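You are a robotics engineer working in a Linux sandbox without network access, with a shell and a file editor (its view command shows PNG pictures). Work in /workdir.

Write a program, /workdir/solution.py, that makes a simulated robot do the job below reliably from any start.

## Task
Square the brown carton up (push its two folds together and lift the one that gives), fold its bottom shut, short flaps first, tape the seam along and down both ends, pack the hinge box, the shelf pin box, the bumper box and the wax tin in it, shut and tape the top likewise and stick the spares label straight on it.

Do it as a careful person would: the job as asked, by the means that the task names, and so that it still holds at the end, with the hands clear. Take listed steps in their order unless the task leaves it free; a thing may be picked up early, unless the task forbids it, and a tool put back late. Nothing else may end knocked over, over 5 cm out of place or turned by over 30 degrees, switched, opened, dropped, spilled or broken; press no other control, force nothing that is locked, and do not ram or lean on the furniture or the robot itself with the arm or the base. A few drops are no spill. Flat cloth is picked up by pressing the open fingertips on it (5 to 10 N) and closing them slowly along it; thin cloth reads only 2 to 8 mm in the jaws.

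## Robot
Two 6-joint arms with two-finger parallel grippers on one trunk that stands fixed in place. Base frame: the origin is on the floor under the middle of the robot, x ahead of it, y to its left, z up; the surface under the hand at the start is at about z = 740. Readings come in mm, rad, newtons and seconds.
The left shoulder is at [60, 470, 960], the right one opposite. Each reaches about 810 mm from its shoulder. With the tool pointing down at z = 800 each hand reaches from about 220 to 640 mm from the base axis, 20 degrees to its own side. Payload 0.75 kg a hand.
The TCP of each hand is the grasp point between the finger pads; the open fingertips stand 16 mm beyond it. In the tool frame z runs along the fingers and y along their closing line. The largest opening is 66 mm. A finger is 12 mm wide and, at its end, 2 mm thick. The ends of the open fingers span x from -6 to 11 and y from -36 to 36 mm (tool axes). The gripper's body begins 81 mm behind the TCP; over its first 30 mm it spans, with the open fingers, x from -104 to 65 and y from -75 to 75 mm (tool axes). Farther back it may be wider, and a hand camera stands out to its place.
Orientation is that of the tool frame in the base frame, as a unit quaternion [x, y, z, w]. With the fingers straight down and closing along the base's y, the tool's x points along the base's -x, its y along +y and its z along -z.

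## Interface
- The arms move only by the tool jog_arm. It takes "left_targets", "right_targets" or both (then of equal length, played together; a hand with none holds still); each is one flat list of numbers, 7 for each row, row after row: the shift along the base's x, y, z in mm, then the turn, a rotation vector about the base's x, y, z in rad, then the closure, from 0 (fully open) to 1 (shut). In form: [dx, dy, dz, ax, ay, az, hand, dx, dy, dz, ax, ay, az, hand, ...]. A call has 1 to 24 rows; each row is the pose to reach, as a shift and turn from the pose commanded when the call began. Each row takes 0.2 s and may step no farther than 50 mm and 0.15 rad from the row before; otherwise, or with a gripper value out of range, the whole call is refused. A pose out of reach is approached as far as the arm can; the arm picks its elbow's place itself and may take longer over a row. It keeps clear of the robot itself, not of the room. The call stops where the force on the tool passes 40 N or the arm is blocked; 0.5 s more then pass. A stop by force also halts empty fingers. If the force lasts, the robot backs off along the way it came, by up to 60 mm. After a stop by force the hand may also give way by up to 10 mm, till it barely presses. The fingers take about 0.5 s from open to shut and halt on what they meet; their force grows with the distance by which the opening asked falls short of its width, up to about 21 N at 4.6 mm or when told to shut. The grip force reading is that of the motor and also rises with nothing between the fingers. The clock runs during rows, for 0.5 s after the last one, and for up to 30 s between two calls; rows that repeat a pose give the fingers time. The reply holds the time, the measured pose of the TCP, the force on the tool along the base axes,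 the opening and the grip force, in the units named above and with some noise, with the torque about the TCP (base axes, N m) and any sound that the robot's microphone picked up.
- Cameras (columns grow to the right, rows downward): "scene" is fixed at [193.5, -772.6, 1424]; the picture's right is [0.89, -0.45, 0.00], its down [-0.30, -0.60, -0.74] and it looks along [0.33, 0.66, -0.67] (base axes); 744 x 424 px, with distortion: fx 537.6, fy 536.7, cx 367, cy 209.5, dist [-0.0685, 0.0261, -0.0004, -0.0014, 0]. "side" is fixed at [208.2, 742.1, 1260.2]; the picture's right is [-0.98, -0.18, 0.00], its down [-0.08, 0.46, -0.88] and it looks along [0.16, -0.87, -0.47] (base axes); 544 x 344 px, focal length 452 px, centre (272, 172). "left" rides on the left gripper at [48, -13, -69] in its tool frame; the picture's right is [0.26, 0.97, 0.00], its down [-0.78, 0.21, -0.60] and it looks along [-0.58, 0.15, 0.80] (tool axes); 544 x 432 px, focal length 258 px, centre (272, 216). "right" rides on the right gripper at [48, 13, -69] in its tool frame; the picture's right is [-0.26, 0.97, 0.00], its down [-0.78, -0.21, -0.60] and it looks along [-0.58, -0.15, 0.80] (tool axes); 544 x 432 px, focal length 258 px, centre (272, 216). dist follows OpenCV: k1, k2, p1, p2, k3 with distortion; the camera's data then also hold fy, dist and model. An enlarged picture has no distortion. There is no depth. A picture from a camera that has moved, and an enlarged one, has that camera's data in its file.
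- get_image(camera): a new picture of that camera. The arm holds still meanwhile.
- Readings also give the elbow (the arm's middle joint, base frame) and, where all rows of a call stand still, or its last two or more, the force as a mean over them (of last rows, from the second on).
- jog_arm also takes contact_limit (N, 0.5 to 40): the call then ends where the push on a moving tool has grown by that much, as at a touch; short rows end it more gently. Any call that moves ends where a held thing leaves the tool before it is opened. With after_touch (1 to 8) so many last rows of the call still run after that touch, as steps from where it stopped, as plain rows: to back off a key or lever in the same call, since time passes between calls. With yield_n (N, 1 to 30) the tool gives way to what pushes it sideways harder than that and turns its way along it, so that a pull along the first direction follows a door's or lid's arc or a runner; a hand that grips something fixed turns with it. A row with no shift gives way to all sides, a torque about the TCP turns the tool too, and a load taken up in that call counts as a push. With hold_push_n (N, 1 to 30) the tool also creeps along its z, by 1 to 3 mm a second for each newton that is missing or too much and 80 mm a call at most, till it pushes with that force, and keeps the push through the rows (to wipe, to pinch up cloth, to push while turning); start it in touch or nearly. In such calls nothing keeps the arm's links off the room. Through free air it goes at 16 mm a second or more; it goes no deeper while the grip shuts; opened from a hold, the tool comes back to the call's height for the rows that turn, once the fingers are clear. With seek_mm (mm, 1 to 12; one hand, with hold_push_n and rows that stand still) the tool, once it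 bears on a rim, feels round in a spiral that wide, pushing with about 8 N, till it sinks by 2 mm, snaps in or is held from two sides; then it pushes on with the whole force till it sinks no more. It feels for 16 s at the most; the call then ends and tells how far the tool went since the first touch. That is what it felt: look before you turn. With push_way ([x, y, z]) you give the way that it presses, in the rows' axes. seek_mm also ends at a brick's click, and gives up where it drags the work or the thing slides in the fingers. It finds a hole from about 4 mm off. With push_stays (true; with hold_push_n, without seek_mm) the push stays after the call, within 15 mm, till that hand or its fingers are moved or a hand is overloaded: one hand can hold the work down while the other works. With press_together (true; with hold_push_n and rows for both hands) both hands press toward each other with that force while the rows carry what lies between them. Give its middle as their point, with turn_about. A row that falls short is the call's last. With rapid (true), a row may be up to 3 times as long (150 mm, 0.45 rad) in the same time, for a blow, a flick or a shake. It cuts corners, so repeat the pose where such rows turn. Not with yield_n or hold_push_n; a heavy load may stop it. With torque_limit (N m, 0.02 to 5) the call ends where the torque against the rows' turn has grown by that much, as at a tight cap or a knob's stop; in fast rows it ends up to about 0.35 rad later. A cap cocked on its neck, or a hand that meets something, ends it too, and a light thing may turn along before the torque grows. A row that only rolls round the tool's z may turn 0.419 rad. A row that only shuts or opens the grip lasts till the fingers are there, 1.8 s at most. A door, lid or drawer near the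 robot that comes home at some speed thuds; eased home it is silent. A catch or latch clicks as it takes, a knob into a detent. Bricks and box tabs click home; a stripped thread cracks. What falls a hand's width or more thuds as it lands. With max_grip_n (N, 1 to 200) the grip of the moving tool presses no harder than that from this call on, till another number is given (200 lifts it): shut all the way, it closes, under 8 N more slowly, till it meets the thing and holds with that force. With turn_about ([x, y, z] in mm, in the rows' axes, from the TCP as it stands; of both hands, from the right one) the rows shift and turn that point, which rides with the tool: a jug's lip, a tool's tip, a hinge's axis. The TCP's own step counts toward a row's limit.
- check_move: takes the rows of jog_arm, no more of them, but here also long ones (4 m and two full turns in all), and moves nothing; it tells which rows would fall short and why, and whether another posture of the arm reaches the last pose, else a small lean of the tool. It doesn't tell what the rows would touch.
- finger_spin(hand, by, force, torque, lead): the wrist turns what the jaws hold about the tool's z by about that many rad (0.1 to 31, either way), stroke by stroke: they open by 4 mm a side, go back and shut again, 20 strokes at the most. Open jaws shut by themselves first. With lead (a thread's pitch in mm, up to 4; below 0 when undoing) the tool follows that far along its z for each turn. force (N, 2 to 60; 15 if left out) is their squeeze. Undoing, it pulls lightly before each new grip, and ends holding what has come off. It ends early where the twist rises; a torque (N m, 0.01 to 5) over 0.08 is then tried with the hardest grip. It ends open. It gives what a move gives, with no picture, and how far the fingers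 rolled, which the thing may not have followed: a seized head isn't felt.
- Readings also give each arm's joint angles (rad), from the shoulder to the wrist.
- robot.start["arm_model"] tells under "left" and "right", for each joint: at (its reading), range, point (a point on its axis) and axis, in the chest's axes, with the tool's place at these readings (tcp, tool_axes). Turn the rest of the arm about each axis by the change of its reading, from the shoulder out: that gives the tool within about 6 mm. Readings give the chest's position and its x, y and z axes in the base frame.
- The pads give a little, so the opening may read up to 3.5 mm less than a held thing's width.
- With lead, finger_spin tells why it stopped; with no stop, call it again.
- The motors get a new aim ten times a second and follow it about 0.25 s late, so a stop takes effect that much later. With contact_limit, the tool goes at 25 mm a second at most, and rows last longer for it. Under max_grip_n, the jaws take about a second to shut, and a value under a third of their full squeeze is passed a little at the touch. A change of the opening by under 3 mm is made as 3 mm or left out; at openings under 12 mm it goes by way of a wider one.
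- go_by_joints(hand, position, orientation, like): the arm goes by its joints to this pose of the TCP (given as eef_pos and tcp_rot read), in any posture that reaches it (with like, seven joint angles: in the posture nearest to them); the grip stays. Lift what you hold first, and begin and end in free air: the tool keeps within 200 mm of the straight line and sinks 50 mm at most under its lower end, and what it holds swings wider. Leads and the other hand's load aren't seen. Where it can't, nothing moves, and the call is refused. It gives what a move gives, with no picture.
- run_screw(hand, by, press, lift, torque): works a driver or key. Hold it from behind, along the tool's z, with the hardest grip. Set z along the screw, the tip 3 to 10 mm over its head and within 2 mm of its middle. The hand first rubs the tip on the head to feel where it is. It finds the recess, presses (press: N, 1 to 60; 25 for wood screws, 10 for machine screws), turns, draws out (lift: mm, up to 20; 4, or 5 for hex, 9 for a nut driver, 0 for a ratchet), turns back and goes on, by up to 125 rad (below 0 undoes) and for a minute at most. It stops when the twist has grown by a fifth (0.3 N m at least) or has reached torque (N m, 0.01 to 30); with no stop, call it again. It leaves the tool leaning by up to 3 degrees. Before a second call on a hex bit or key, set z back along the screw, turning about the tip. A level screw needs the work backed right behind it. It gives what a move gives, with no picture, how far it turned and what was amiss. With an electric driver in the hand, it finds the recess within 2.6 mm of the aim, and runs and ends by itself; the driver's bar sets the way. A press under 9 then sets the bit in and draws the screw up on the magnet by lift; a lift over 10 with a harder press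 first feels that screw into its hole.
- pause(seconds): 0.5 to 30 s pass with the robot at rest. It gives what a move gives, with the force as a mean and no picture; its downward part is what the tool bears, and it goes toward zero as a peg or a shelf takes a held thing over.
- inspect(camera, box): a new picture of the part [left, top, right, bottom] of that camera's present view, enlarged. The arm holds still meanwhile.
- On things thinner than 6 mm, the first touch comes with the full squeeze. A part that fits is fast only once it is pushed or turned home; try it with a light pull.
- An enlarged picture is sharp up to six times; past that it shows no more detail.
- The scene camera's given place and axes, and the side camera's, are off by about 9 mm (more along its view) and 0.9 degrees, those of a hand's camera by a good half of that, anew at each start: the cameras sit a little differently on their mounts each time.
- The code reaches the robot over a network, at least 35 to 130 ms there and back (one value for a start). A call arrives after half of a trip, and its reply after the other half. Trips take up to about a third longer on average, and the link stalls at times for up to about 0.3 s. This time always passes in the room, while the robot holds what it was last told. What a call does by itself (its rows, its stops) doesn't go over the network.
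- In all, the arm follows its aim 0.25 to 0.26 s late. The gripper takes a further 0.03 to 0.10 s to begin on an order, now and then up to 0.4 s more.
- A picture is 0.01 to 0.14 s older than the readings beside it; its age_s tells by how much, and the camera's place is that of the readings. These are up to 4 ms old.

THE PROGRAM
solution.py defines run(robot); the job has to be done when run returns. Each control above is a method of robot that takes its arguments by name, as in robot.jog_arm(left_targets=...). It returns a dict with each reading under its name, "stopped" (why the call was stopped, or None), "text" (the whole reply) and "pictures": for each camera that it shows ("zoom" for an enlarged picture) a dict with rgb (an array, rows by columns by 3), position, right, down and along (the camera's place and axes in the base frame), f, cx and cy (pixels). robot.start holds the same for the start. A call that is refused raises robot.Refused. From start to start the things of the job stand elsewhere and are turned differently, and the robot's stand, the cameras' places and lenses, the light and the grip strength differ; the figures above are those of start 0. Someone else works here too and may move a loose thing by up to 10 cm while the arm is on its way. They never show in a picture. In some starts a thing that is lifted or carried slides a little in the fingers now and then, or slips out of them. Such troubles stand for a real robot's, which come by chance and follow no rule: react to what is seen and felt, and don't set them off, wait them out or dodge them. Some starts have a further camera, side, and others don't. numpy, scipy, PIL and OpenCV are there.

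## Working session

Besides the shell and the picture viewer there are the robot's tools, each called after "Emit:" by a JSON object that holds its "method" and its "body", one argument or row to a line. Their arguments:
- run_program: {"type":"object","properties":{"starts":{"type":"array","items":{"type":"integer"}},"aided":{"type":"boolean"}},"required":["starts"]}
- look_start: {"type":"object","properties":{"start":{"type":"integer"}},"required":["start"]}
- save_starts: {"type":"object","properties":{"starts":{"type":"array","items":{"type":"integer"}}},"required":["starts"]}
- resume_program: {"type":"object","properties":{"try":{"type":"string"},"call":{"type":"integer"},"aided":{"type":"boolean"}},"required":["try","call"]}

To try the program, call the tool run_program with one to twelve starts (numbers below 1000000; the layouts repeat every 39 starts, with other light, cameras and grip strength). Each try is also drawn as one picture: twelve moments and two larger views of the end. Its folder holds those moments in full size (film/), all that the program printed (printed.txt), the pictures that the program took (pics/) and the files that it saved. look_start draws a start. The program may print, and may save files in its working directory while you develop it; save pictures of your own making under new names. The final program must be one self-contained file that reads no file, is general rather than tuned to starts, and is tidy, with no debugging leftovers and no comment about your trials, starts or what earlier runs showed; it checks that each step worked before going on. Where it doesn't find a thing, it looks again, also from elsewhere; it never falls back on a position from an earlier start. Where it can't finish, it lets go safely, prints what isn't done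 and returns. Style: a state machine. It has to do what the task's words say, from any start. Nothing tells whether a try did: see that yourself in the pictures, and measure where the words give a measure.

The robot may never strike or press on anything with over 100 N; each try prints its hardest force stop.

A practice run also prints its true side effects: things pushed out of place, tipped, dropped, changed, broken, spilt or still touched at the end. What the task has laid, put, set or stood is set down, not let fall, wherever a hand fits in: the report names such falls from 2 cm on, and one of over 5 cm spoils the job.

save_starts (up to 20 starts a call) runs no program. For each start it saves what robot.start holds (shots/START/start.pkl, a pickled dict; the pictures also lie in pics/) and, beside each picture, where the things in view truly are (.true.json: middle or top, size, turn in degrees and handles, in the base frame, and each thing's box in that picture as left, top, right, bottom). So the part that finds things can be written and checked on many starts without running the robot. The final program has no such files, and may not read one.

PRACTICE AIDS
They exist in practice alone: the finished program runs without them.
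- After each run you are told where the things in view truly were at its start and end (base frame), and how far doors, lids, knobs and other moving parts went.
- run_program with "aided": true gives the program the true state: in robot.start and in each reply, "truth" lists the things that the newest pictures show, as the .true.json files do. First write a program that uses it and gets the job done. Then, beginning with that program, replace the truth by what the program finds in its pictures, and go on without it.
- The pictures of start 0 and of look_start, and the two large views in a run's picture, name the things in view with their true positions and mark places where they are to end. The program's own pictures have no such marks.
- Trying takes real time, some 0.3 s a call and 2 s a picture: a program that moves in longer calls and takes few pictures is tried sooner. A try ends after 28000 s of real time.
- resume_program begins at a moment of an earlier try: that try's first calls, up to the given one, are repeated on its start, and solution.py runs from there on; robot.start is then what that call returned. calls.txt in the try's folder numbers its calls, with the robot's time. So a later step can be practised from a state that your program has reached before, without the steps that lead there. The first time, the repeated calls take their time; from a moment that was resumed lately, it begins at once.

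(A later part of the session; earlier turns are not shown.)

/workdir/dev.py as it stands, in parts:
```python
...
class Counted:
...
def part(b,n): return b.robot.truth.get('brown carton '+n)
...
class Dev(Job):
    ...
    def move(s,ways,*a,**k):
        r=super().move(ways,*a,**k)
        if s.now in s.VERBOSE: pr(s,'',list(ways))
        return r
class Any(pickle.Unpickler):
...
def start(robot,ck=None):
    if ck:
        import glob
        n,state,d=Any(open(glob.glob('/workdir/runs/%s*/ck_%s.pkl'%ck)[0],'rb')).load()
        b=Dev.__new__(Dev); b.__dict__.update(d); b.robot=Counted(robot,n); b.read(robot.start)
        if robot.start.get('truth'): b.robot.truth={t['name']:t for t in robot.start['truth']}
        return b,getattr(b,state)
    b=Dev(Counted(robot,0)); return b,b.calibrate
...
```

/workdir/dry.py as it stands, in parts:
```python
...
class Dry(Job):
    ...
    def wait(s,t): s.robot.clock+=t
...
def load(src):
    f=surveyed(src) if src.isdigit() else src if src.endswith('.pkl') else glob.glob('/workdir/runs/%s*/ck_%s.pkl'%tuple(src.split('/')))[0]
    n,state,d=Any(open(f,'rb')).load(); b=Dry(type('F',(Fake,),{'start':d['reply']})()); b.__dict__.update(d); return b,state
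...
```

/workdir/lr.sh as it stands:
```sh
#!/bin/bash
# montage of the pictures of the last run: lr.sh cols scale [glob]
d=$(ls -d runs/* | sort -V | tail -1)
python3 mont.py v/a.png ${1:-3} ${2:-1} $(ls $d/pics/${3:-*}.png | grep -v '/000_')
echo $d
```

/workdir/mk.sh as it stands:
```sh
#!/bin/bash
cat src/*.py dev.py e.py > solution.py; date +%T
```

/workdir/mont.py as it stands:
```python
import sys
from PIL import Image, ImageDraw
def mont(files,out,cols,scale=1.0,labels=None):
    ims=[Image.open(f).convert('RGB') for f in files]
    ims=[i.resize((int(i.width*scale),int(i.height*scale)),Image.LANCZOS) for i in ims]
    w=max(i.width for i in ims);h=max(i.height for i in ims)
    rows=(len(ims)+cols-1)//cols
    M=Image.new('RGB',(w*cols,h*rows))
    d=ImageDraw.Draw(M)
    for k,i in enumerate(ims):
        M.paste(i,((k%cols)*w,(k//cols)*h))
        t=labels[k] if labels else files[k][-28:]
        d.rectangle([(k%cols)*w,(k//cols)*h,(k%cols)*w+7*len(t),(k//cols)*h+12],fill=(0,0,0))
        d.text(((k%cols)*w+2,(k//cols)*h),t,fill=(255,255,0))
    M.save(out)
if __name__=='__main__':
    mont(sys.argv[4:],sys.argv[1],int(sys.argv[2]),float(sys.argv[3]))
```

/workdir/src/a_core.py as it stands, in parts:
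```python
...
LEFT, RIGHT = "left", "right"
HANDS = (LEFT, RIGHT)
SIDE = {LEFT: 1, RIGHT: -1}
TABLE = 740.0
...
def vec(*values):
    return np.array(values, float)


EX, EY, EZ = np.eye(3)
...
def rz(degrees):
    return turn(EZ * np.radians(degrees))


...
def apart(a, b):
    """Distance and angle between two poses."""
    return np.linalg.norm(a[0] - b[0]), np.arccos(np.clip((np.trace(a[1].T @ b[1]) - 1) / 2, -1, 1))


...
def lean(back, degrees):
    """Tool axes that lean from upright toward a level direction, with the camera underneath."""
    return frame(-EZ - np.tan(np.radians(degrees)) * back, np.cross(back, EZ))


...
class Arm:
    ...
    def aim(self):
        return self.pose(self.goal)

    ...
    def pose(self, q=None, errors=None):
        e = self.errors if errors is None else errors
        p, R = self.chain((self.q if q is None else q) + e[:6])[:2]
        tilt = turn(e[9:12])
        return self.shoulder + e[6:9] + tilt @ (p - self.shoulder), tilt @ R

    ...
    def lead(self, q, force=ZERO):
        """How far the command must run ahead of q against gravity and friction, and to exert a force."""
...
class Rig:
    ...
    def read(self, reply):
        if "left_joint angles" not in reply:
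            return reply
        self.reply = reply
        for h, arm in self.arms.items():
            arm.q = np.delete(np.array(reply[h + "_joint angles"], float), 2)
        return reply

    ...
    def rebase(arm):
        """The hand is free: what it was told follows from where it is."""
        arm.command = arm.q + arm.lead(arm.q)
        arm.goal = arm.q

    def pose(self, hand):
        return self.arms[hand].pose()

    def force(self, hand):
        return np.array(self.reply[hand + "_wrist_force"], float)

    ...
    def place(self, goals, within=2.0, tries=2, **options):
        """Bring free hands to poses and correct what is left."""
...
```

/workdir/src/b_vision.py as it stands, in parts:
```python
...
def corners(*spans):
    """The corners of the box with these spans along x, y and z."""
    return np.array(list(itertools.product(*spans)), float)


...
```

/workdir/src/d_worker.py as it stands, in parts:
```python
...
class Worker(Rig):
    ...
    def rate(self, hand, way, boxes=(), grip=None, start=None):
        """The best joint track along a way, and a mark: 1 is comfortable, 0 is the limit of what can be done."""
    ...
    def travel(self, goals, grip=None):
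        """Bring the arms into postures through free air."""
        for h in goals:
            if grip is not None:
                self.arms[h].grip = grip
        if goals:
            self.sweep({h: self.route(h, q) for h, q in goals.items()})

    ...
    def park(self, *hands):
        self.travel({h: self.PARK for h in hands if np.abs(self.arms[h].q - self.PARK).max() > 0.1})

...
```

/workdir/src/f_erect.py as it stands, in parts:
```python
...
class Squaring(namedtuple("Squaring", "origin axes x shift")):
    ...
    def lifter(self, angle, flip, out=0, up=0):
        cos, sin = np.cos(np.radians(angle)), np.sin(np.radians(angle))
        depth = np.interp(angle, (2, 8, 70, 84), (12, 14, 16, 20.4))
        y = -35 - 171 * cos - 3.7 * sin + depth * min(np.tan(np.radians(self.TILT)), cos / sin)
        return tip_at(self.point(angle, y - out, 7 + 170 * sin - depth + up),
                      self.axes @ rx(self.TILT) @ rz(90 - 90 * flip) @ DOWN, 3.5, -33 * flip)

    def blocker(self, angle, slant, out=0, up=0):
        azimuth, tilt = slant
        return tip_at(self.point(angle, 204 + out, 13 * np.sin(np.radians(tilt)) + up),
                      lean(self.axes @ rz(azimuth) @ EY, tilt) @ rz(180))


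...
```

Emit:
{"method": "resume_program", "body": {
  "try": "081_start0",
  "call": 79,
  "aided": true
}}

```text
start 0: the program ran to its end; ended at 228 s after 53 calls; force stops 0; side effects: none; picture: runs/083_start0/film.png
truly, at the start (base frame, mm): brown carton middle [460.0, -98.0, 742.0], turned -90.0 degrees; hinge box middle [367.0, 90.0, 760.0], turned -70.0 degrees; brown carton inside top [415.0, -98.0, 828.0], turned -90.0 degrees; shelf pin box middle [328.0, 222.0, 755.0], turned 138.0 degrees; bumper box middle [453.0, 215.0, 752.0], turned 140.0 degrees; wax tin middle [465.0, 92.0, 757.0], turned -99.0 degrees; spares label middle [605.0, 142.0, 815.0], turned -90.0 degrees; brown carton back bottom flap middle [366.0, -268.0, 752.0], turned to 0.0 degrees (shut 90.0, open 0.0); brown carton front bottom flap middle [366.0, -98.0, 742.0], turned to 0.0 degrees (shut 90.0, open 0.0); brown carton back wall middle [460.0, -268.0, 752.0], turned to 178.0 degrees (shut 90.0, open 0.0); brown carton left bottom flap middle [370.0, -63.0, 749.0], turned to 0.0 degrees (shut 90.0, open 0.0); brown carton right bottom flap middle [370.0, -303.0, 745.0], turned to -0.0 degrees (shut 90.0, open 0.0); brown carton left wall middle [460.0, -63.0, 749.0], turned to 2.0 degrees (shut 90.0, open 0.0); brown carton right wall middle [460.0, -303.0, 745.0], turned to 2.0 degrees (shut 90.0, open 0.0); brown carton back top flap middle [554.0, -268.0, 752.0], turned to 0.0 degrees (shut 90.0, open 0.0); brown carton front top flap middle [554.0, -98.0, 742.0], turned to 0.0 degrees (shut 90.0, open 0.0)
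truly, at the end (base frame, mm): brown carton middle [464.0, -86.0, 742.0], turned -91.0 degrees; hinge box middle [401.0, 150.0, 760.0], turned 150.0 degrees; brown carton inside top [419.0, -85.0, 828.0], turned -91.0 degrees; shelf pin box middle [328.0, 222.0, 755.0], turned 138.0 degrees; bumper box middle [453.0, 215.0, 752.0], turned 140.0 degrees; wax tin middle [474.0, 301.0, 757.0], turned -99.0 degrees; spares label middle [605.0, 142.0, 815.0], turned -90.0 degrees; brown carton right wall middle [461.0, -291.0, 745.0], turned to 2.0 degrees (shut 90.0, open 0.0); brown carton back wall middle [461.0, -256.0, 752.0], turned to 178.0 degrees (shut 90.0, open 0.0); brown carton left wall middle [464.0, -51.0, 749.0], turned to 2.0 degrees (shut 90.0, open 0.0); brown carton right bottom flap middle [371.0, -290.0, 745.0], turned to 0.1 degrees (shut 90.0, open 0.0); brown carton right top flap middle [551.0, -292.0, 745.0], turned to 0.1 degrees (shut 90.0, open 0.0); brown carton left top flap middle [554.0, -52.0, 748.0], turned to 0.2 degrees (shut 90.0, open 0.0); brown carton back bottom flap middle [368.0, -255.0, 752.0], turned to 0.0 degrees (shut 90.0, open 0.0); brown carton back top flap middle [555.0, -257.0, 751.0], turned to 0.2 degrees (shut 90.0, open 0.0); brown carton left bottom flap middle [374.0, -50.0, 749.0], turned to 0.1 degrees (shut 90.0, open 0.0)
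truly, parts that move: brown carton back bottom flap turns from 90 (shut) to 0 (open) degrees: 0 at the start, 0 to 0 on the way, 0 at the end; brown carton front bottom flap turns from 90 (shut) to 0 (open) degrees: 0 at the start, 0 to 0 on the way, 0 at the end; brown carton back wall turns from 90 (shut) to 0 (open) degrees: 178 at the start, 173.1 to 178 on the way, 178 at the end; brown carton left bottom flap turns from 90 (shut) to 0 (open) degrees: 0 at the start, 0 to 0.1 on the way, 0.1 at the end; brown carton right bottom flap turns from 90 (shut) to 0 (open) degrees: -0 at the start, -0.1 to 0.1 on the way, 0.1 at the end; brown carton left wall turns from 90 (shut) to 0 (open) degrees: 2 at the start, 2 to 6.9 on the way, 2 at the end; brown carton right wall turns from 90 (shut) to 0 (open) degrees: 2 at the start, 2 to 6.9 on the way, 2 at the end; brown carton back top flap turns from 90 (shut) to 0 (open) degrees: 0 at the start, 0 to 0.2 on the way, 0.2 at the end
.  774.] F[ 3. -7. -5.] e34
    10 w 2.0 tilt 0 l[465.  51. 755.] F[-4. 18. 14.] e77 r[ 464. -342.  776.] F[ 6. -8. -3.] e46
    12 w 2.0 tilt 0 l[465.  52. 756.] F[-7. 23. 15.] e89 r[ 462. -342.  776.] F[  3. -10.  -4.] e59
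    14 w 2.0 tilt 0 l[466.  52. 756.] F[-6. 25. 13.] e102 r[ 461. -342.  776.] F[  2. -13.  -4.] e71
    16 w 2.0 tilt 0 l[465.  51. 756.] F[ 1. 23. 14.] e112 r[ 462. -342.  776.] F[  6. -15.  -3.] e83
    18 w 2.0 tilt 0 l[465.  51. 756.] F[ 4. 21. 15.] e125 r[ 462. -342.  776.] F[  6. -16.  -3.] e96
  #103 STOP stopped in row 3 (left hand): the arm was blocked (hand on something outside); the commanded pose is now the measured one
    20 w 2.0 tilt 0 l[466.  52. 756.] F[-2.  1.  2.] e0 r[ 463. -342.  776.] F[ 4.  0. -1.] e0
  #104 out l[464, 56, 802] F[0, 0, -3] r[469, -364, 807] F[0, 1, -4] c[460, -173, 747] y-0.7 lw=2 
trial (0, 25) 28 16 0 10
  #110 in l[467, 55, 755] F[-7, 15, 10] r[463, -347, 771] F[-6, -8, 4] c[461, -169, 748] y-1.0 lw=2 
    8 w 2.0 tilt 2 l[468.  54. 756.] F[ 1. 11.  9.] e57 r[ 463. -347.  784.] F[ 3. -9. -5.] e49
    10 w 2.0 tilt 2 l[468.  53. 756.] F[-5. 18. 10.] e70 r[ 462. -347.  784.] F[  2. -11.  -4.] e60
    12 w 2.0 tilt 2 l[468.  53. 756.] F[ 2. 16. 10.] e83 r[ 463. -347.  784.] F[  1. -13.  -4.] e73
    14 w 2.0 tilt 2 l[467.  53. 756.] F[ 1. 19. 12.] e94 r[ 462. -348.  784.] F[  3. -16.  -5.] e85
    16 w 2.0 tilt 2 l[467.  53. 756.] F[-0. 21. 11.] e107 r[ 462. -348.  785.] F[  5. -18.  -3.] e97
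    18 w 6.9 tilt 0 l[467.  53. 756.] F[-3. 25. 12.] e120 r[ 462. -347.  785.] F[  1. -20.  -2.] e108
  #118 out l[465, 66, 790] F[0, 0, -4] r[462, -363, 810] F[0, 1, -5] c[462, -172, 747] y-1.2 lw=2 
trial (0, 14) 18 16 0 10
  #124 in l[469, 51, 756] F[-6, 14, 6] r[466, -344, 767] F[-6, -9, 7] c[462, -170, 747] y-1.2 lw=2 
    8 w 2.0 tilt 2 l[470.  50. 757.] F[2. 8. 6.] e55 r[ 465. -345.  779.] F[ 2. -8. -4.] e50
    10 w 2.0 tilt 2 l[469.  50. 756.] F[ 2. 12.  8.] e68 r[ 465. -345.  781.] F[ -0. -12.  -4.] e62
    12 w 2.0 tilt 2 l[469.  50. 756.] F[-2. 17.  8.] e80 r[ 466. -344.  780.] F[  2. -14.  -3.] e73
    14 w 2.0 tilt 2 l[468.  50. 756.] F[ 3. 17.  9.] e91 r[ 465. -344.  780.] F[  1. -18.  -3.] e85
    16 w 2.0 tilt 2 l[468.  50. 756.] F[ 3. 16. 10.] e103 r[ 466. -344.  781.] F[  2. -19.  -3.] e98
    18 w 6.7 tilt 0 l[469.  50. 755.] F[ 8. 14.  9.] e116 r[ 466. -344.  781.] F[  1. -21.  -2.] e110
  #132 out l[473, 65, 797] F[2, 0, -3] r[465, -362, 805] F[0, 1, -4] c[462, -171, 747] y-0.7 lw=2
```

```bash
cd /workdir; head -14 runs/083_start0/printed.txt
```

```text
trial (0, 25) 18 16 0 10
  #83 in l[465, 47, 756] F[-7, 16, 13] r[468, -350, 767] F[-4, -8, 1] c[458, -176, 748] y0.0 lw=2 
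    8 w 2.0 tilt 1 l[466.  46. 756.] F[-3. 13. 11.] e60 r[ 466. -351.  778.] F[ 0. -9. -5.] e43
    10 w 2.0 tilt 1 l[466.  45. 756.] F[ 2. 12. 14.] e72 r[ 466. -352.  779.] F[ -0. -11.  -5.] e55
    12 w 2.0 tilt 2 l[466.  45. 756.] F[-2. 18. 11.] e82 r[ 467. -352.  779.] F[  4. -14.  -4.] e68
    14 w 2.0 tilt 2 l[466.  45. 755.] F[ 1. 18. 14.] e95 r[ 468. -352.  780.] F[  4. -15.  -4.] e80
    16 w 2.0 tilt 2 l[466.  45. 755.] F[ 2. 21. 14.] e107 r[ 467. -352.  780.] F[  2. -18.  -4.] e93
    18 w 2.0 tilt 2 l[466.  45. 756.] F[ 6. 19. 14.] e120 r[ 467. -352.  781.] F[  2. -20.  -4.] e105
  #90 STOP stopped in row 3 (left hand): the arm was blocked (hand on something outside); the commanded pose is now the measured one
    20 w 2.5 tilt 2 l[465.  45. 756.] F[-2.  3.  2.] e0 r[ 467. -352.  780.] F[ 1. -0. -1.] e0
  #91 out l[468, 54, 803] F[1, -2, -4] r[473, -368, 813] F[0, 0, -4] c[459, -178, 747] y0.0 lw=2 
trial (0, 25) 8 16 0 10
  #96 in l[464, 54, 756] F[-8, 16, 15] r[463, -340, 762] F[-4, -5, 4] c[460, -169, 748] y-1.0 lw=2 
    8 w 2.0 tilt 0 l[466.  52. 755.] F[-6. 19. 13.] e66 r[ 462. -342.  774.] F[ 3. -7. -5.] e34
```

```bash
cd /workdir; cat > e.py <<'E'
def run(robot):
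    b,_=start(robot,('081',79)); b.now=''
    F,Y=b.flat.pose(); along=Y[:,1]
    def trial(name,lean_,roll,tilt,lift,upL=0,down=10,x=-40,inL=0):
        P=type('S',(Squaring,),{'TILT':tilt})(F,Y,x,0)
        RL=lean(Y@EY,lean_)@rz(roll)
        pts=corners((-3,10),(-2.5,2.5),(16,))@RL.T
        L=lambda out=0,up=0:(F+Y@vec(x,204+out-inL,up+upL)-vec(pts[:,0].mean(),pts[:,1].min(),pts[:,2].min()),RL)
        R=lambda out=0,up=0:P.lifter(2,1,out,up)
        b.arms[LEFT].grip,b.arms[RIGHT].grip=1,0
        G={LEFT:b.rate(LEFT,[L(8,30),L()])[1][0],RIGHT:b.rate(RIGHT,[R(8,30),R()])[1][0]}
        b.travel(G); b.place({LEFT:L(8 if not upL else 0,6),RIGHT:R(6,6)})
        fs=lambda f0,f1,d0=down:{LEFT:[-f0*along-d0*EZ,-f1*along-down*EZ],RIGHT:[f0*along,f1*along]}
        b.move({LEFT:[L(8 if not upL else 0)],RIGHT:[R(6)]},5,fs(0,0,0))
        b.move({LEFT:[L()],RIGHT:[R()]},3,fs(0,6))
        f0=6; o=[]
        for f in (8,10,12,14,16,18,20,22):
            st=b.move({LEFT:[L()],RIGHT:[R(0,lift)]},5,fs(f0,f),rest=2); f0=f
            w=(part(b,'left wall') if 'brown carton left wall' in b.robot.fresh else part(b,'right wall'))['now']
            if not st: o='F %d w %.1f tilt %d '%(f,w,b.robot.truth['brown carton']['tilt'])+' '.join('%s%s F%s e%d'%(h[0],b.pose(h)[0].round(),b.force(h).round(),1000*(b.arms[h].command-b.arms[h].q)[0]) for h in HANDS)
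            if st or w>3: break
        print(name,o)
        if not st: b.move({LEFT:[L()],RIGHT:[R(0,2)]},3,fs(f0,0))
        b.move({LEFT:[L(15,10),L(15,40)],RIGHT:[R(15,10),R(15,40)]},15)
        t=b.robot.truth['brown carton']; return t
    for args in (('base',25,180,18,16),('r40',25,180,40,16),('lift40',25,180,24,40),('side',14,90,24,16),('side25',25,90,24,16),('light',25,180,24,16,0,3),('heavy',14,180,24,16,0,22),('ontop',12,180,24,16,7,22,-40,5)):
        t=trial(*args); a=np.radians(t['yaw']); F=vec(*t['centre'][:2],TABLE)+85*vec(np.cos(a),np.sin(a),0)+vec(3,3,0); Y=rz(t['yaw']+90); along=Y[:,1]
E
./mk.sh
```

```text
10:32:14
```

Emit:
{"method": "resume_program", "body": {
  "try": "081_start0",
  "call": 79,
  "aided": true
}}

```text
start 0: the program ran to its end; ended at 307 s after 102 calls; force stops 3, the hardest at 40 N; side effects: none; picture: runs/084_start0/film.png
truly, at the start (base frame, mm): brown carton middle [460.0, -98.0, 742.0], turned -90.0 degrees; hinge box middle [367.0, 90.0, 760.0], turned -70.0 degrees; brown carton inside top [415.0, -98.0, 828.0], turned -90.0 degrees; shelf pin box middle [328.0, 222.0, 755.0], turned 138.0 degrees; bumper box middle [453.0, 215.0, 752.0], turned 140.0 degrees; wax tin middle [465.0, 92.0, 757.0], turned -99.0 degrees; spares label middle [605.0, 142.0, 815.0], turned -90.0 degrees; brown carton back bottom flap middle [366.0, -268.0, 752.0], turned to 0.0 degrees (shut 90.0, open 0.0); brown carton front bottom flap middle [366.0, -98.0, 742.0], turned to 0.0 degrees (shut 90.0, open 0.0); brown carton back wall middle [460.0, -268.0, 752.0], turned to 178.0 degrees (shut 90.0, open 0.0); brown carton left bottom flap middle [370.0, -63.0, 749.0], turned to 0.0 degrees (shut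 90.0, open 0.0); brown carton right bottom flap middle [370.0, -303.0, 745.0], turned to -0.0 degrees (shut 90.0, open 0.0); brown carton left wall middle [460.0, -63.0, 749.0], turned to 2.0 degrees (shut 90.0, open 0.0); brown carton right wall middle [460.0, -303.0, 745.0], turned to 2.0 degrees (shut 90.0, open 0.0); brown carton back top flap middle [554.0, -268.0, 752.0], turned to 0.0 degrees (shut 90.0, open 0.0); brown carton front top flap middle [554.0, -98.0, 742.0], turned to 0.0 degrees (shut 90.0, open 0.0)
truly, at the end (base frame, mm): brown carton middle [423.0, -142.0, 742.0], turned -71.0 degrees; hinge box middle [401.0, 150.0, 760.0], turned 150.0 degrees; brown carton inside top [381.0, -157.0, 828.0], turned -71.0 degrees; shelf pin box middle [328.0, 222.0, 755.0], turned 138.0 degrees; bumper box middle [453.0, 215.0, 752.0], turned 140.0 degrees; wax tin middle [474.0, 301.0, 757.0], turned -99.0 degrees; spares label middle [605.0, 142.0, 815.0], turned -90.0 degrees; brown carton right wall middle [491.0, -336.0, 745.0], turned to 2.0 degrees (shut 90.0, open 0.0); brown carton right bottom flap middle [406.0, -366.0, 745.0], turned to -0.1 degrees (shut 90.0, open 0.0); brown carton left wall middle [411.0, -109.0, 749.0], turned to 2.0 degrees (shut 90.0, open 0.0); brown carton left bottom flap middle [326.0, -139.0, 749.0], turned to 0.1 degrees (shut 90.0, open 0.0); brown carton back wall middle [479.0, -303.0, 752.0], turned to 178.0 degrees (shut 90.0, open 0.0); brown carton back bottom flap middle [390.0, -334.0, 751.0], turned to 0.4 degrees (shut 90.0, open 0.0); brown carton front bottom flap middle [334.0, -173.0, 742.0], turned to 0.1 degrees (shut 90.0, open 0.0); red tape gun middle [485.0, -574.0, 769.0], turned -4.0 degrees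; brown carton left top flap middle [496.0, -79.0, 749.0], turned to 0.1 degrees (shut 90.0, open 0.0)
truly, parts that move: brown carton back bottom flap turns from 90 (shut) to 0 (open) degrees: 0 at the start, 0 to 0.5 on the way, 0.4 at the end; brown carton front bottom flap turns from 90 (shut) to 0 (open) degrees: 0 at the start, -0.1 to 0.2 on the way, 0.1 at the end; brown carton back wall turns from 90 (shut) to 0 (open) degrees: 178 at the start, 172.8 to 178 on the way, 178 at the end; brown carton left bottom flap turns from 90 (shut) to 0 (open) degrees: 0 at the start, 0 to 0.2 on the way, 0.1 at the end; brown carton right bottom flap turns from 90 (shut) to 0 (open) degrees: -0 at the start, -0.1 to 0.1 on the way, -0.1 at the end; brown carton left wall turns from 90 (shut) to 0 (open) degrees: 2 at the start, 2 to 7.2 on the way, 2 at the end; brown carton right wall turns from 90 (shut) to 0 (open) degrees: 2 at the start, 2 to 7.2 on the way, 2 at the end; brown carton back top flap turns from 90 (shut) to 0 (open) degrees: 0 at the start, 0 to 0.4 on the way, 0.4 at the end
base F 20 w 7.2 tilt 0 l[425.  42. 756.] F[ 4. 22. 13.] e119 r[ 430. -353.  782.] F[  3. -22.  -3.] e110
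r40 F 22 w 2.0 tilt 2 l[367.  -4. 758.] F[-4.  4.  1.] e0 r[ 407. -307.  788.] F[-1. -0. -0.] e-4
  #111 STOP stopped in row 2 (right hand): the force on the tool passed its limit at 40 N (the readings are from after the stop); the commande
lift40 F 22 w 2.0 tilt 0 l[342. -87. 771.] F[-1.  3.  1.] e4 r[ 484. -376.  822.] F[ 3. -0. -1.] e6
  #135 STOP stopped in row 3 (left hand): the force on the tool passed its limit at 40 N (the readings are from after the stop); the commanded
side F 16 w 2.0 tilt 2 l[343. -45. 757.] F[-9. 24. 20.] e26 r[ 480. -411.  784.] F[  6. -16.  -2.] e91
  #142 STOP stopped in row 5 (left hand): the force on the tool passed its limit at 40 N (the readings are from after the stop); the commanded
side25 []
  #157 STOP stopped in row 3 (right hand): the arm was blocked (hand on something outside); the commanded pose is now the measured one
light F 20 w 2.0 tilt 2 l[344. -28. 757.] F[-11.  27.  13.] e32 r[ 480. -403.  783.] F[  8. -20.  -2.] e130
heavy F 14 w 7.2 tilt 0 l[346. -29. 757.] F[-2. 10. 21.] e26 r[ 480. -402.  785.] F[  6. -16.  -3.] e92
  #180 STOP stopped in row 3 (right hand): the arm was blocked (hand on something outside); the commanded pose is now the measured one
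ontop F 18 w 2.1 tilt 2 l[347. -30. 762.] F[-2. 12. 21.] e30 r[ 476. -403.  785.] F[ 12. -23.  -3.] e118
```

```bash
cd /workdir; cat > e.py <<'E'
def run(robot):
    b,_=start(robot,('081',79)); b.now=''
    F,Y=b.flat.pose(); along=Y[:,1]
    def rep(name):
        w=(part(b,'left wall') if 'brown carton left wall' in b.robot.fresh else part(b,'right wall'))['now']
        print(name,'t %.0f w %.1f tilt %d '%(b.robot.clock,w,b.robot.truth['brown carton']['tilt'])+' '.join('%s%s F%s'%(h[0],b.pose(h)[0].round(),b.force(h).round()) for h in HANDS)); return w
    P=type('S',(Squaring,),{'TILT':22})(F,Y,0,0)
    L=lambda out=0,up=0:P.blocker(0,(0,14),out,up); R=lambda out=0,up=0:P.lifter(2,1,out,up)
    b.arms[LEFT].grip,b.arms[RIGHT].grip=1,0
    G={LEFT:b.rate(LEFT,[L(8,30),L()])[1][0],RIGHT:b.rate(RIGHT,[R(8,30),R()])[1][0]}
    b.travel(G); b.place({LEFT:L(8,6),RIGHT:R(6,6)})
    b.move({LEFT:[L(8,-3)],RIGHT:[R(6)]},5,free=False); b.move({LEFT:[L(0,-3)],RIGHT:[R()]},3,free=False); rep('in')
    b.robot.inspect(camera='side',box=[200,150,400,280])
    for f in (10,20,28):
        r=b.read(b.robot.jog_arm(left_targets=[0,0,0,0,0,0,1]*24,right_targets=[0,0,0,0,0,0,0]*24,hold_push_n=f,press_together=True)); rep(f); print(r['text'][:700] if f==10 else r['text'][:200])
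        b.wait(1); rep('after')
    b.robot.get_image(camera='left'); b.robot.get_image(camera='right')
    for f in (12,16,20,24,28):
        r=b.read(b.robot.jog_arm(left_targets=[0,0,0,0,0,0,1]*24,right_targets=sum([[0,0,min(max(i-8,0)*3,16) if f==12 else 0,0,0,0,0] for i in range(24)],[]),hold_push_n=f,press_together=True))
        if rep('lift %d'%f)>3: break
E
./mk.sh
```

```text
10:38:02
```

Emit:
{"method": "resume_program", "body": {
  "try": "081_start0",
  "call": 79,
  "aided": true
}}

```text
start 0: the program ran to its end; ended at 189 s after 20 calls; force stops 1, the hardest at 40 N; side effects: spares is still touched; spares right is still touched; spares left is still touched; picture: runs/085_start0/film.png
truly, at the start (base frame, mm): brown carton middle [460.0, -98.0, 742.0], turned -90.0 degrees; hinge box middle [367.0, 90.0, 760.0], turned -70.0 degrees; brown carton inside top [415.0, -98.0, 828.0], turned -90.0 degrees; shelf pin box middle [328.0, 222.0, 755.0], turned 138.0 degrees; bumper box middle [453.0, 215.0, 752.0], turned 140.0 degrees; wax tin middle [465.0, 92.0, 757.0], turned -99.0 degrees; spares label middle [605.0, 142.0, 815.0], turned -90.0 degrees; brown carton back bottom flap middle [366.0, -268.0, 752.0], turned to 0.0 degrees (shut 90.0, open 0.0); brown carton front bottom flap middle [366.0, -98.0, 742.0], turned to 0.0 degrees (shut 90.0, open 0.0); brown carton back wall middle [460.0, -268.0, 752.0], turned to 178.0 degrees (shut 90.0, open 0.0); brown carton left bottom flap middle [370.0, -63.0, 749.0], turned to 0.0 degrees (shut 90.0, open 0.0); brown carton right bottom flap middle [370.0, -303.0, 745.0], turned to -0.0 degrees (shut 90.0, open 0.0); brown carton left wall middle [460.0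, -63.0, 749.0], turned to 2.0 degrees (shut 90.0, open 0.0); brown carton right wall middle [460.0, -303.0, 745.0], turned to 2.0 degrees (shut 90.0, open 0.0); brown carton back top flap middle [554.0, -268.0, 752.0], turned to 0.0 degrees (shut 90.0, open 0.0); brown carton front top flap middle [554.0, -98.0, 742.0], turned to 0.0 degrees (shut 90.0, open 0.0)
truly, at the end (base frame, mm): brown carton middle [504.0, -95.0, 751.0], turned -97.0 degrees; hinge box middle [401.0, 150.0, 760.0], turned 150.0 degrees; brown carton inside top [458.0, -92.0, 837.0], turned -97.0 degrees; shelf pin box middle [328.0, 222.0, 755.0], turned 138.0 degrees; bumper box middle [453.0, 215.0, 752.0], turned 140.0 degrees; wax tin middle [474.0, 301.0, 757.0], turned -99.0 degrees; spares label middle [605.0, 142.0, 815.0], turned -90.0 degrees; brown carton right wall middle [480.0, -299.0, 747.0], turned to 2.0 degrees (shut 90.0, open 0.0); brown carton back wall middle [484.0, -264.0, 755.0], turned to 178.0 degrees (shut 90.0, open 0.0); brown carton left wall middle [508.0, -61.0, 759.0], turned to 2.0 degrees (shut 90.0, open 0.0); brown carton right top flap middle [569.0, -310.0, 749.0], turned to -0.0 degrees (shut 90.0, open 0.0); brown carton right bottom flap middle [390.0, -288.0, 746.0], turned to -0.0 degrees (shut 90.0, open 0.0); brown carton left top flap middle [597.0, -71.0, 760.0], turned to 0.0 degrees (shut 90.0, open 0.0); brown carton back top flap middle [577.0, -275.0, 757.0], turned to 0.0 degrees (shut 90.0, open 0.0); brown carton back bottom flap middle [391.0, -253.0, 754.0], turned to 0.0 degrees (shut 90.0, open 0.0); brown carton left bottom flap middle [419.0, -50.0, 757.0], turned to 0.0 degrees (shut 90.0, open 0.0)
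truly, parts that move: brown carton back bottom flap turns from 90 (shut) to 0 (open) degrees: 0 at the start, 0 to 0 on the way, 0 at the end; brown carton front bottom flap turns from 90 (shut) to 0 (open) degrees: 0 at the start, 0 to 0 on the way, 0 at the end; brown carton back wall turns from 90 (shut) to 0 (open) degrees: 178 at the start, 178 to 178 on the way, 178 at the end; brown carton left bottom flap turns from 90 (shut) to 0 (open) degrees: 0 at the start, 0 to 0 on the way, 0 at the end; brown carton right bottom flap turns from 90 (shut) to 0 (open) degrees: -0 at the start, -0 to -0 on the way, -0 at the end; brown carton left wall turns from 90 (shut) to 0 (open) degrees: 2 at the start, 2 to 2 on the way, 2 at the end; brown carton right wall turns from 90 (shut) to 0 (open) degrees: 2 at the start, 2 to 2 on the way, 2 at the end; brown carton back top flap turns from 90 (shut) to 0 (open) degrees: 0 at the start, 0 to 0 on the way, 0 at the end
in t 168 w 2.0 tilt 0 l[465.  43. 756.] F[-7.  9.  4.] r[ 471. -360.  769.] F[-6. -3.  5.]
10 t 173 w 2.0 tilt 0 l[481.  38. 756.] F[-8. 16.  6.] r[ 473. -359.  768.] F[-11. -14.  13.]
clock: 173.1
left_eef_pos: [481.9, 34.0, 758.5]
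left_tcp_rot: [0.707, -0.694, 0.103, 0.09]
left_wrist_force: [-8.1, 15.7, 5.8]
left_mean force: [-7.53, 14.17, 6.21]
left_wrist_torque: [0.01, -0.01, -0.07]
left_opening: 0.0
left_grasp_force: 16.4
left_joint angles: [0.74, 1.03, 0.0, 0.927, 0.223, 0.993, 2.225]
left_elbow: [271.9, 275.8, 1063.9]
right_eef_pos: [471.4, -363.1, 771.4]
right_tcp_rot: [0.041, 0.977, 0.211, 0.001]
right_wrist_force: [-10.9, -13.5, 12.7]
right_mean force: [-8.33, -10.85, 10.2]
right_wrist_torque: [-0.49, 0.41, -0.1]
right_opening: 65.9
right_grasp_force: 0.6
right_joint angles: [0.061, 0.571, 0.0, 1.857, 0.627, 0.773, -0.325]
right_elbow: [271.9, -456.9, 1180.1]
lef
after t 175 w 2.0 tilt 0 l[481.  38. 756.] F[-6. 15.  7.] r[ 473. -359.  768.] F[-10. -14.  12.]
20 t 180 w 2.0 tilt 0 l[509.  35. 756.] F[-7. 24.  9.] r[ 475. -359.  768.] F[-18. -26.  21.]
clock: 180.1
left_eef_pos: [509.5, 31.3, 757.9]
left_tcp_rot: [0.723, -0.679, 0.102, 0.076]
left_wrist_force: [-7.3, 24.1, 9.2]
left_mean force: [-7.31, 22.3, 8.53]
left_wrist_torque: [0.13, -0.06, -0
after t 182 w 2.0 tilt 0 l[509.  35. 756.] F[-6. 24.  8.] r[ 476. -359.  768.] F[-20. -26.  20.]
  #91 STOP stopped in row 3 (right hand): the force on the tool passed its limit at 40 N (the readings are from after the stop); the commande
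28 t 183 w 2.0 tilt 0 l[513.  36. 756.] F[ 9. -8.  2.] r[ 476. -358.  768.] F[-0. -0.  2.]
clock: 182.6
left_eef_pos: [513.1, 32.1, 758.7]
left_tcp_rot: [0.727, -0.675, 0.105, 0.075]
left_wrist_force: [9.2, -7.8, 2.3]
left_mean force: [-7.17, 24.03, 9.13]
left_wrist_torque: [0.09, 0.08, 0.0
after t 184 w 2.0 tilt 0 l[513.  36. 756.] F[10. -7.  1.] r[ 476. -358.  768.] F[0. 1. 0.]
lift 12 t 186 w 2.0 tilt 2 l[527.  33. 769.] F[-17.  23.   5.] r[ 479. -357.  768.] F[-8. -8.  4.]
lift 16 t 187 w 2.0 tilt 2 l[529.  34. 771.] F[-18.  25.   6.] r[ 481. -357.  768.] F[ -9. -10.   5.]
lift 20 t 188 w 2.0 tilt 2 l[529.  35. 772.] F[-19.  26.   6.] r[ 481. -357.  768.] F[ -8. -11.   4.]
lift 24 t 188 w 2.0 tilt 2 l[529.  36. 770.] F[-5. 14.  5.] r[ 483. -356.  768.] F[ -8. -13.   6.]
lift 28 t 189 w 2.0 tilt 2 l[530.  38. 769.] F[-17.  25.   5.] r[ 485. -354.  768.] F[ -9. -14.   5.]
```

```bash
cd /workdir; ./lr.sh 3 1
```

```text
runs/085_start0
```

View /workdir/v/a.png

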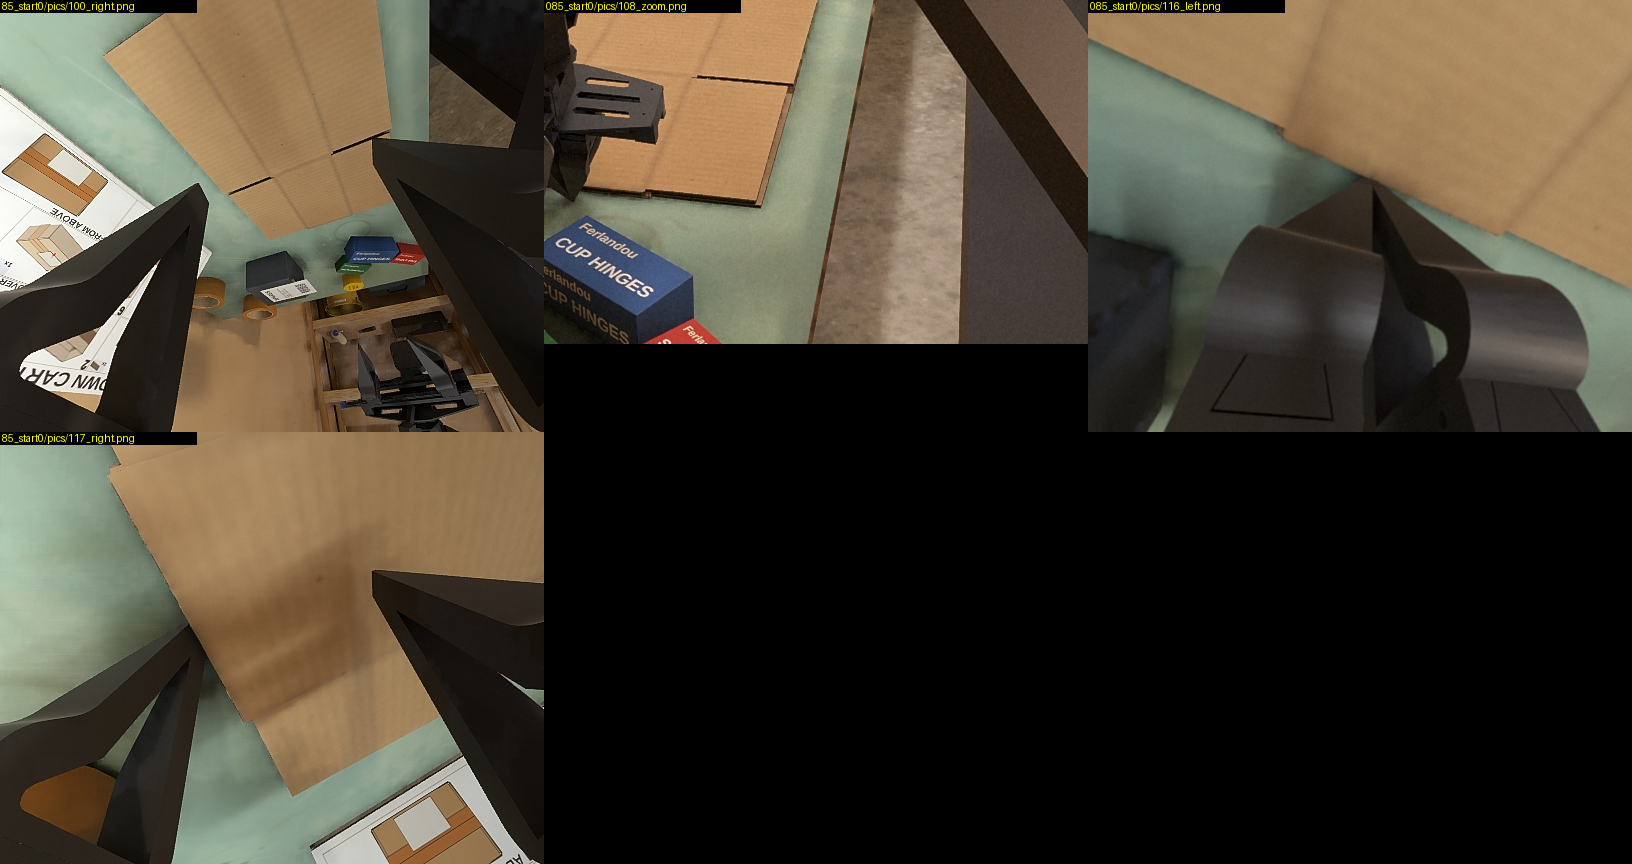

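```bash
cd /workdir; cat >> dev.py <<'E'
def surveyed(robot):
    "skip the calibration on a start that has one on file"
    import glob
    for f in glob.glob('/workdir/v/sv*.pkl'):
        n,state,d=Any(open(f,'rb')).load()
        if np.abs(vec(*d['reply']['left_joint angles'])-robot.start['left_joint angles']).max()<.01 and np.abs(vec(*d['reply']['right_joint angles'])-robot.start['right_joint angles']).max()<.01:
            b=Dev.__new__(Dev); b.__dict__.update(d); b.robot=Counted(robot,0); b.read(robot.start); b.now=''
            for a in b.arms.values(): b.rebase(a)
            b.park(*HANDS); return b,b.lay_out
E
cat > e.py <<'E'
def run(robot):
    b,_=surveyed(robot)
    F,Y=b.flat.pose(); along=Y[:,1]; b.robot.get_image(camera='scene'); t=b.robot.truth['brown carton']
    def centre(t): a=np.radians(t['yaw']); return vec(*t['centre'][:2],TABLE)+85*vec(np.cos(a),np.sin(a),0)
    off=F-centre(t)
    def trial(name,lean_,tilt,z0,down=10,x=-10,lift=14):
        P=type('S',(Squaring,),{'TILT':tilt})(F,Y,x,0)
        L=lambda out=0,up=0:P.blocker(0,(0,lean_),out,up); R=lambda out=0,up=0:P.lifter(2,1,out-(4 if z0 else 0),up+z0)
        b.arms[LEFT].grip,b.arms[RIGHT].grip=1,0
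        G={LEFT:b.rate(LEFT,[L(8,30),L()])[1][0],RIGHT:b.rate(RIGHT,[R(8,30),R()])[1][0]}
        if name=='first': b.travel(G)
        b.place({LEFT:L(8,6),RIGHT:R(10,0 if z0 else 6)},1)
        fs=lambda f0,f1,d0=down:{LEFT:[-f0*along-d0*EZ,-f1*along-down*EZ],RIGHT:[f0*along,f1*along]}
        b.move({LEFT:[L(8)],RIGHT:[R(8)]},5,fs(0,0,0))
        b.move({LEFT:[L()],RIGHT:[R()]},3,fs(0,5)); z=b.pose(RIGHT)[0][2]-R()[0][2]
        f0=5; o=[]
        for f in (6,8,10,12,14,16,18,20,22,24):
            if max(b.arms[h].lead(b.arms[h].q,SIDE[h]*-f*along)[0] for h in HANDS)>.125: print('limit'); break
            st=b.move({LEFT:[L()],RIGHT:[R(0,lift)]},5,fs(f0,f),rest=2); f0=f
            w=(part(b,'left wall') if 'brown carton left wall' in b.robot.fresh else part(b,'right wall'))['now']
            if not st: o='F %d w %.1f tilt %d dz %.0f '%(f,w,b.robot.truth['brown carton']['tilt'],z)+' '.join('%s%s F%s e%d'%(h[0],(b.pose(h)[0]-b.arms[h].aim[0]).round(),b.force(h).round(),1000*(b.arms[h].command-b.arms[h].q)[0]) for h in HANDS)
            if st or w>3 or max(apart(b.pose(h),b.arms[h].aim)[0] for h in HANDS)>20: break
        print(name,lean_,tilt,z0,down,o)
        if not st: b.move({LEFT:[L()]*3,RIGHT:[R(0,10),R(0,6),R(0,2)]},3,{h:[SIDE[h]*-k*f0*along for k in (1,.6,.3,0)] for h in HANDS})
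        b.move({LEFT:[L(15,10),L(15,25)],RIGHT:[R(15,10),R(15,25)]},15)
        return b.robot.truth['brown carton']
    for args in (('first',17,22,0),('heavy',17,22,0,20),('lean10',10,22,0),('lean25',25,22,0),('high',17,22,7)):
        t=trial(*args); F=centre(t)+off; Y=rz(t['yaw']+90); along=Y[:,1]
E
./mk.sh
```

```text
10:41:20
```

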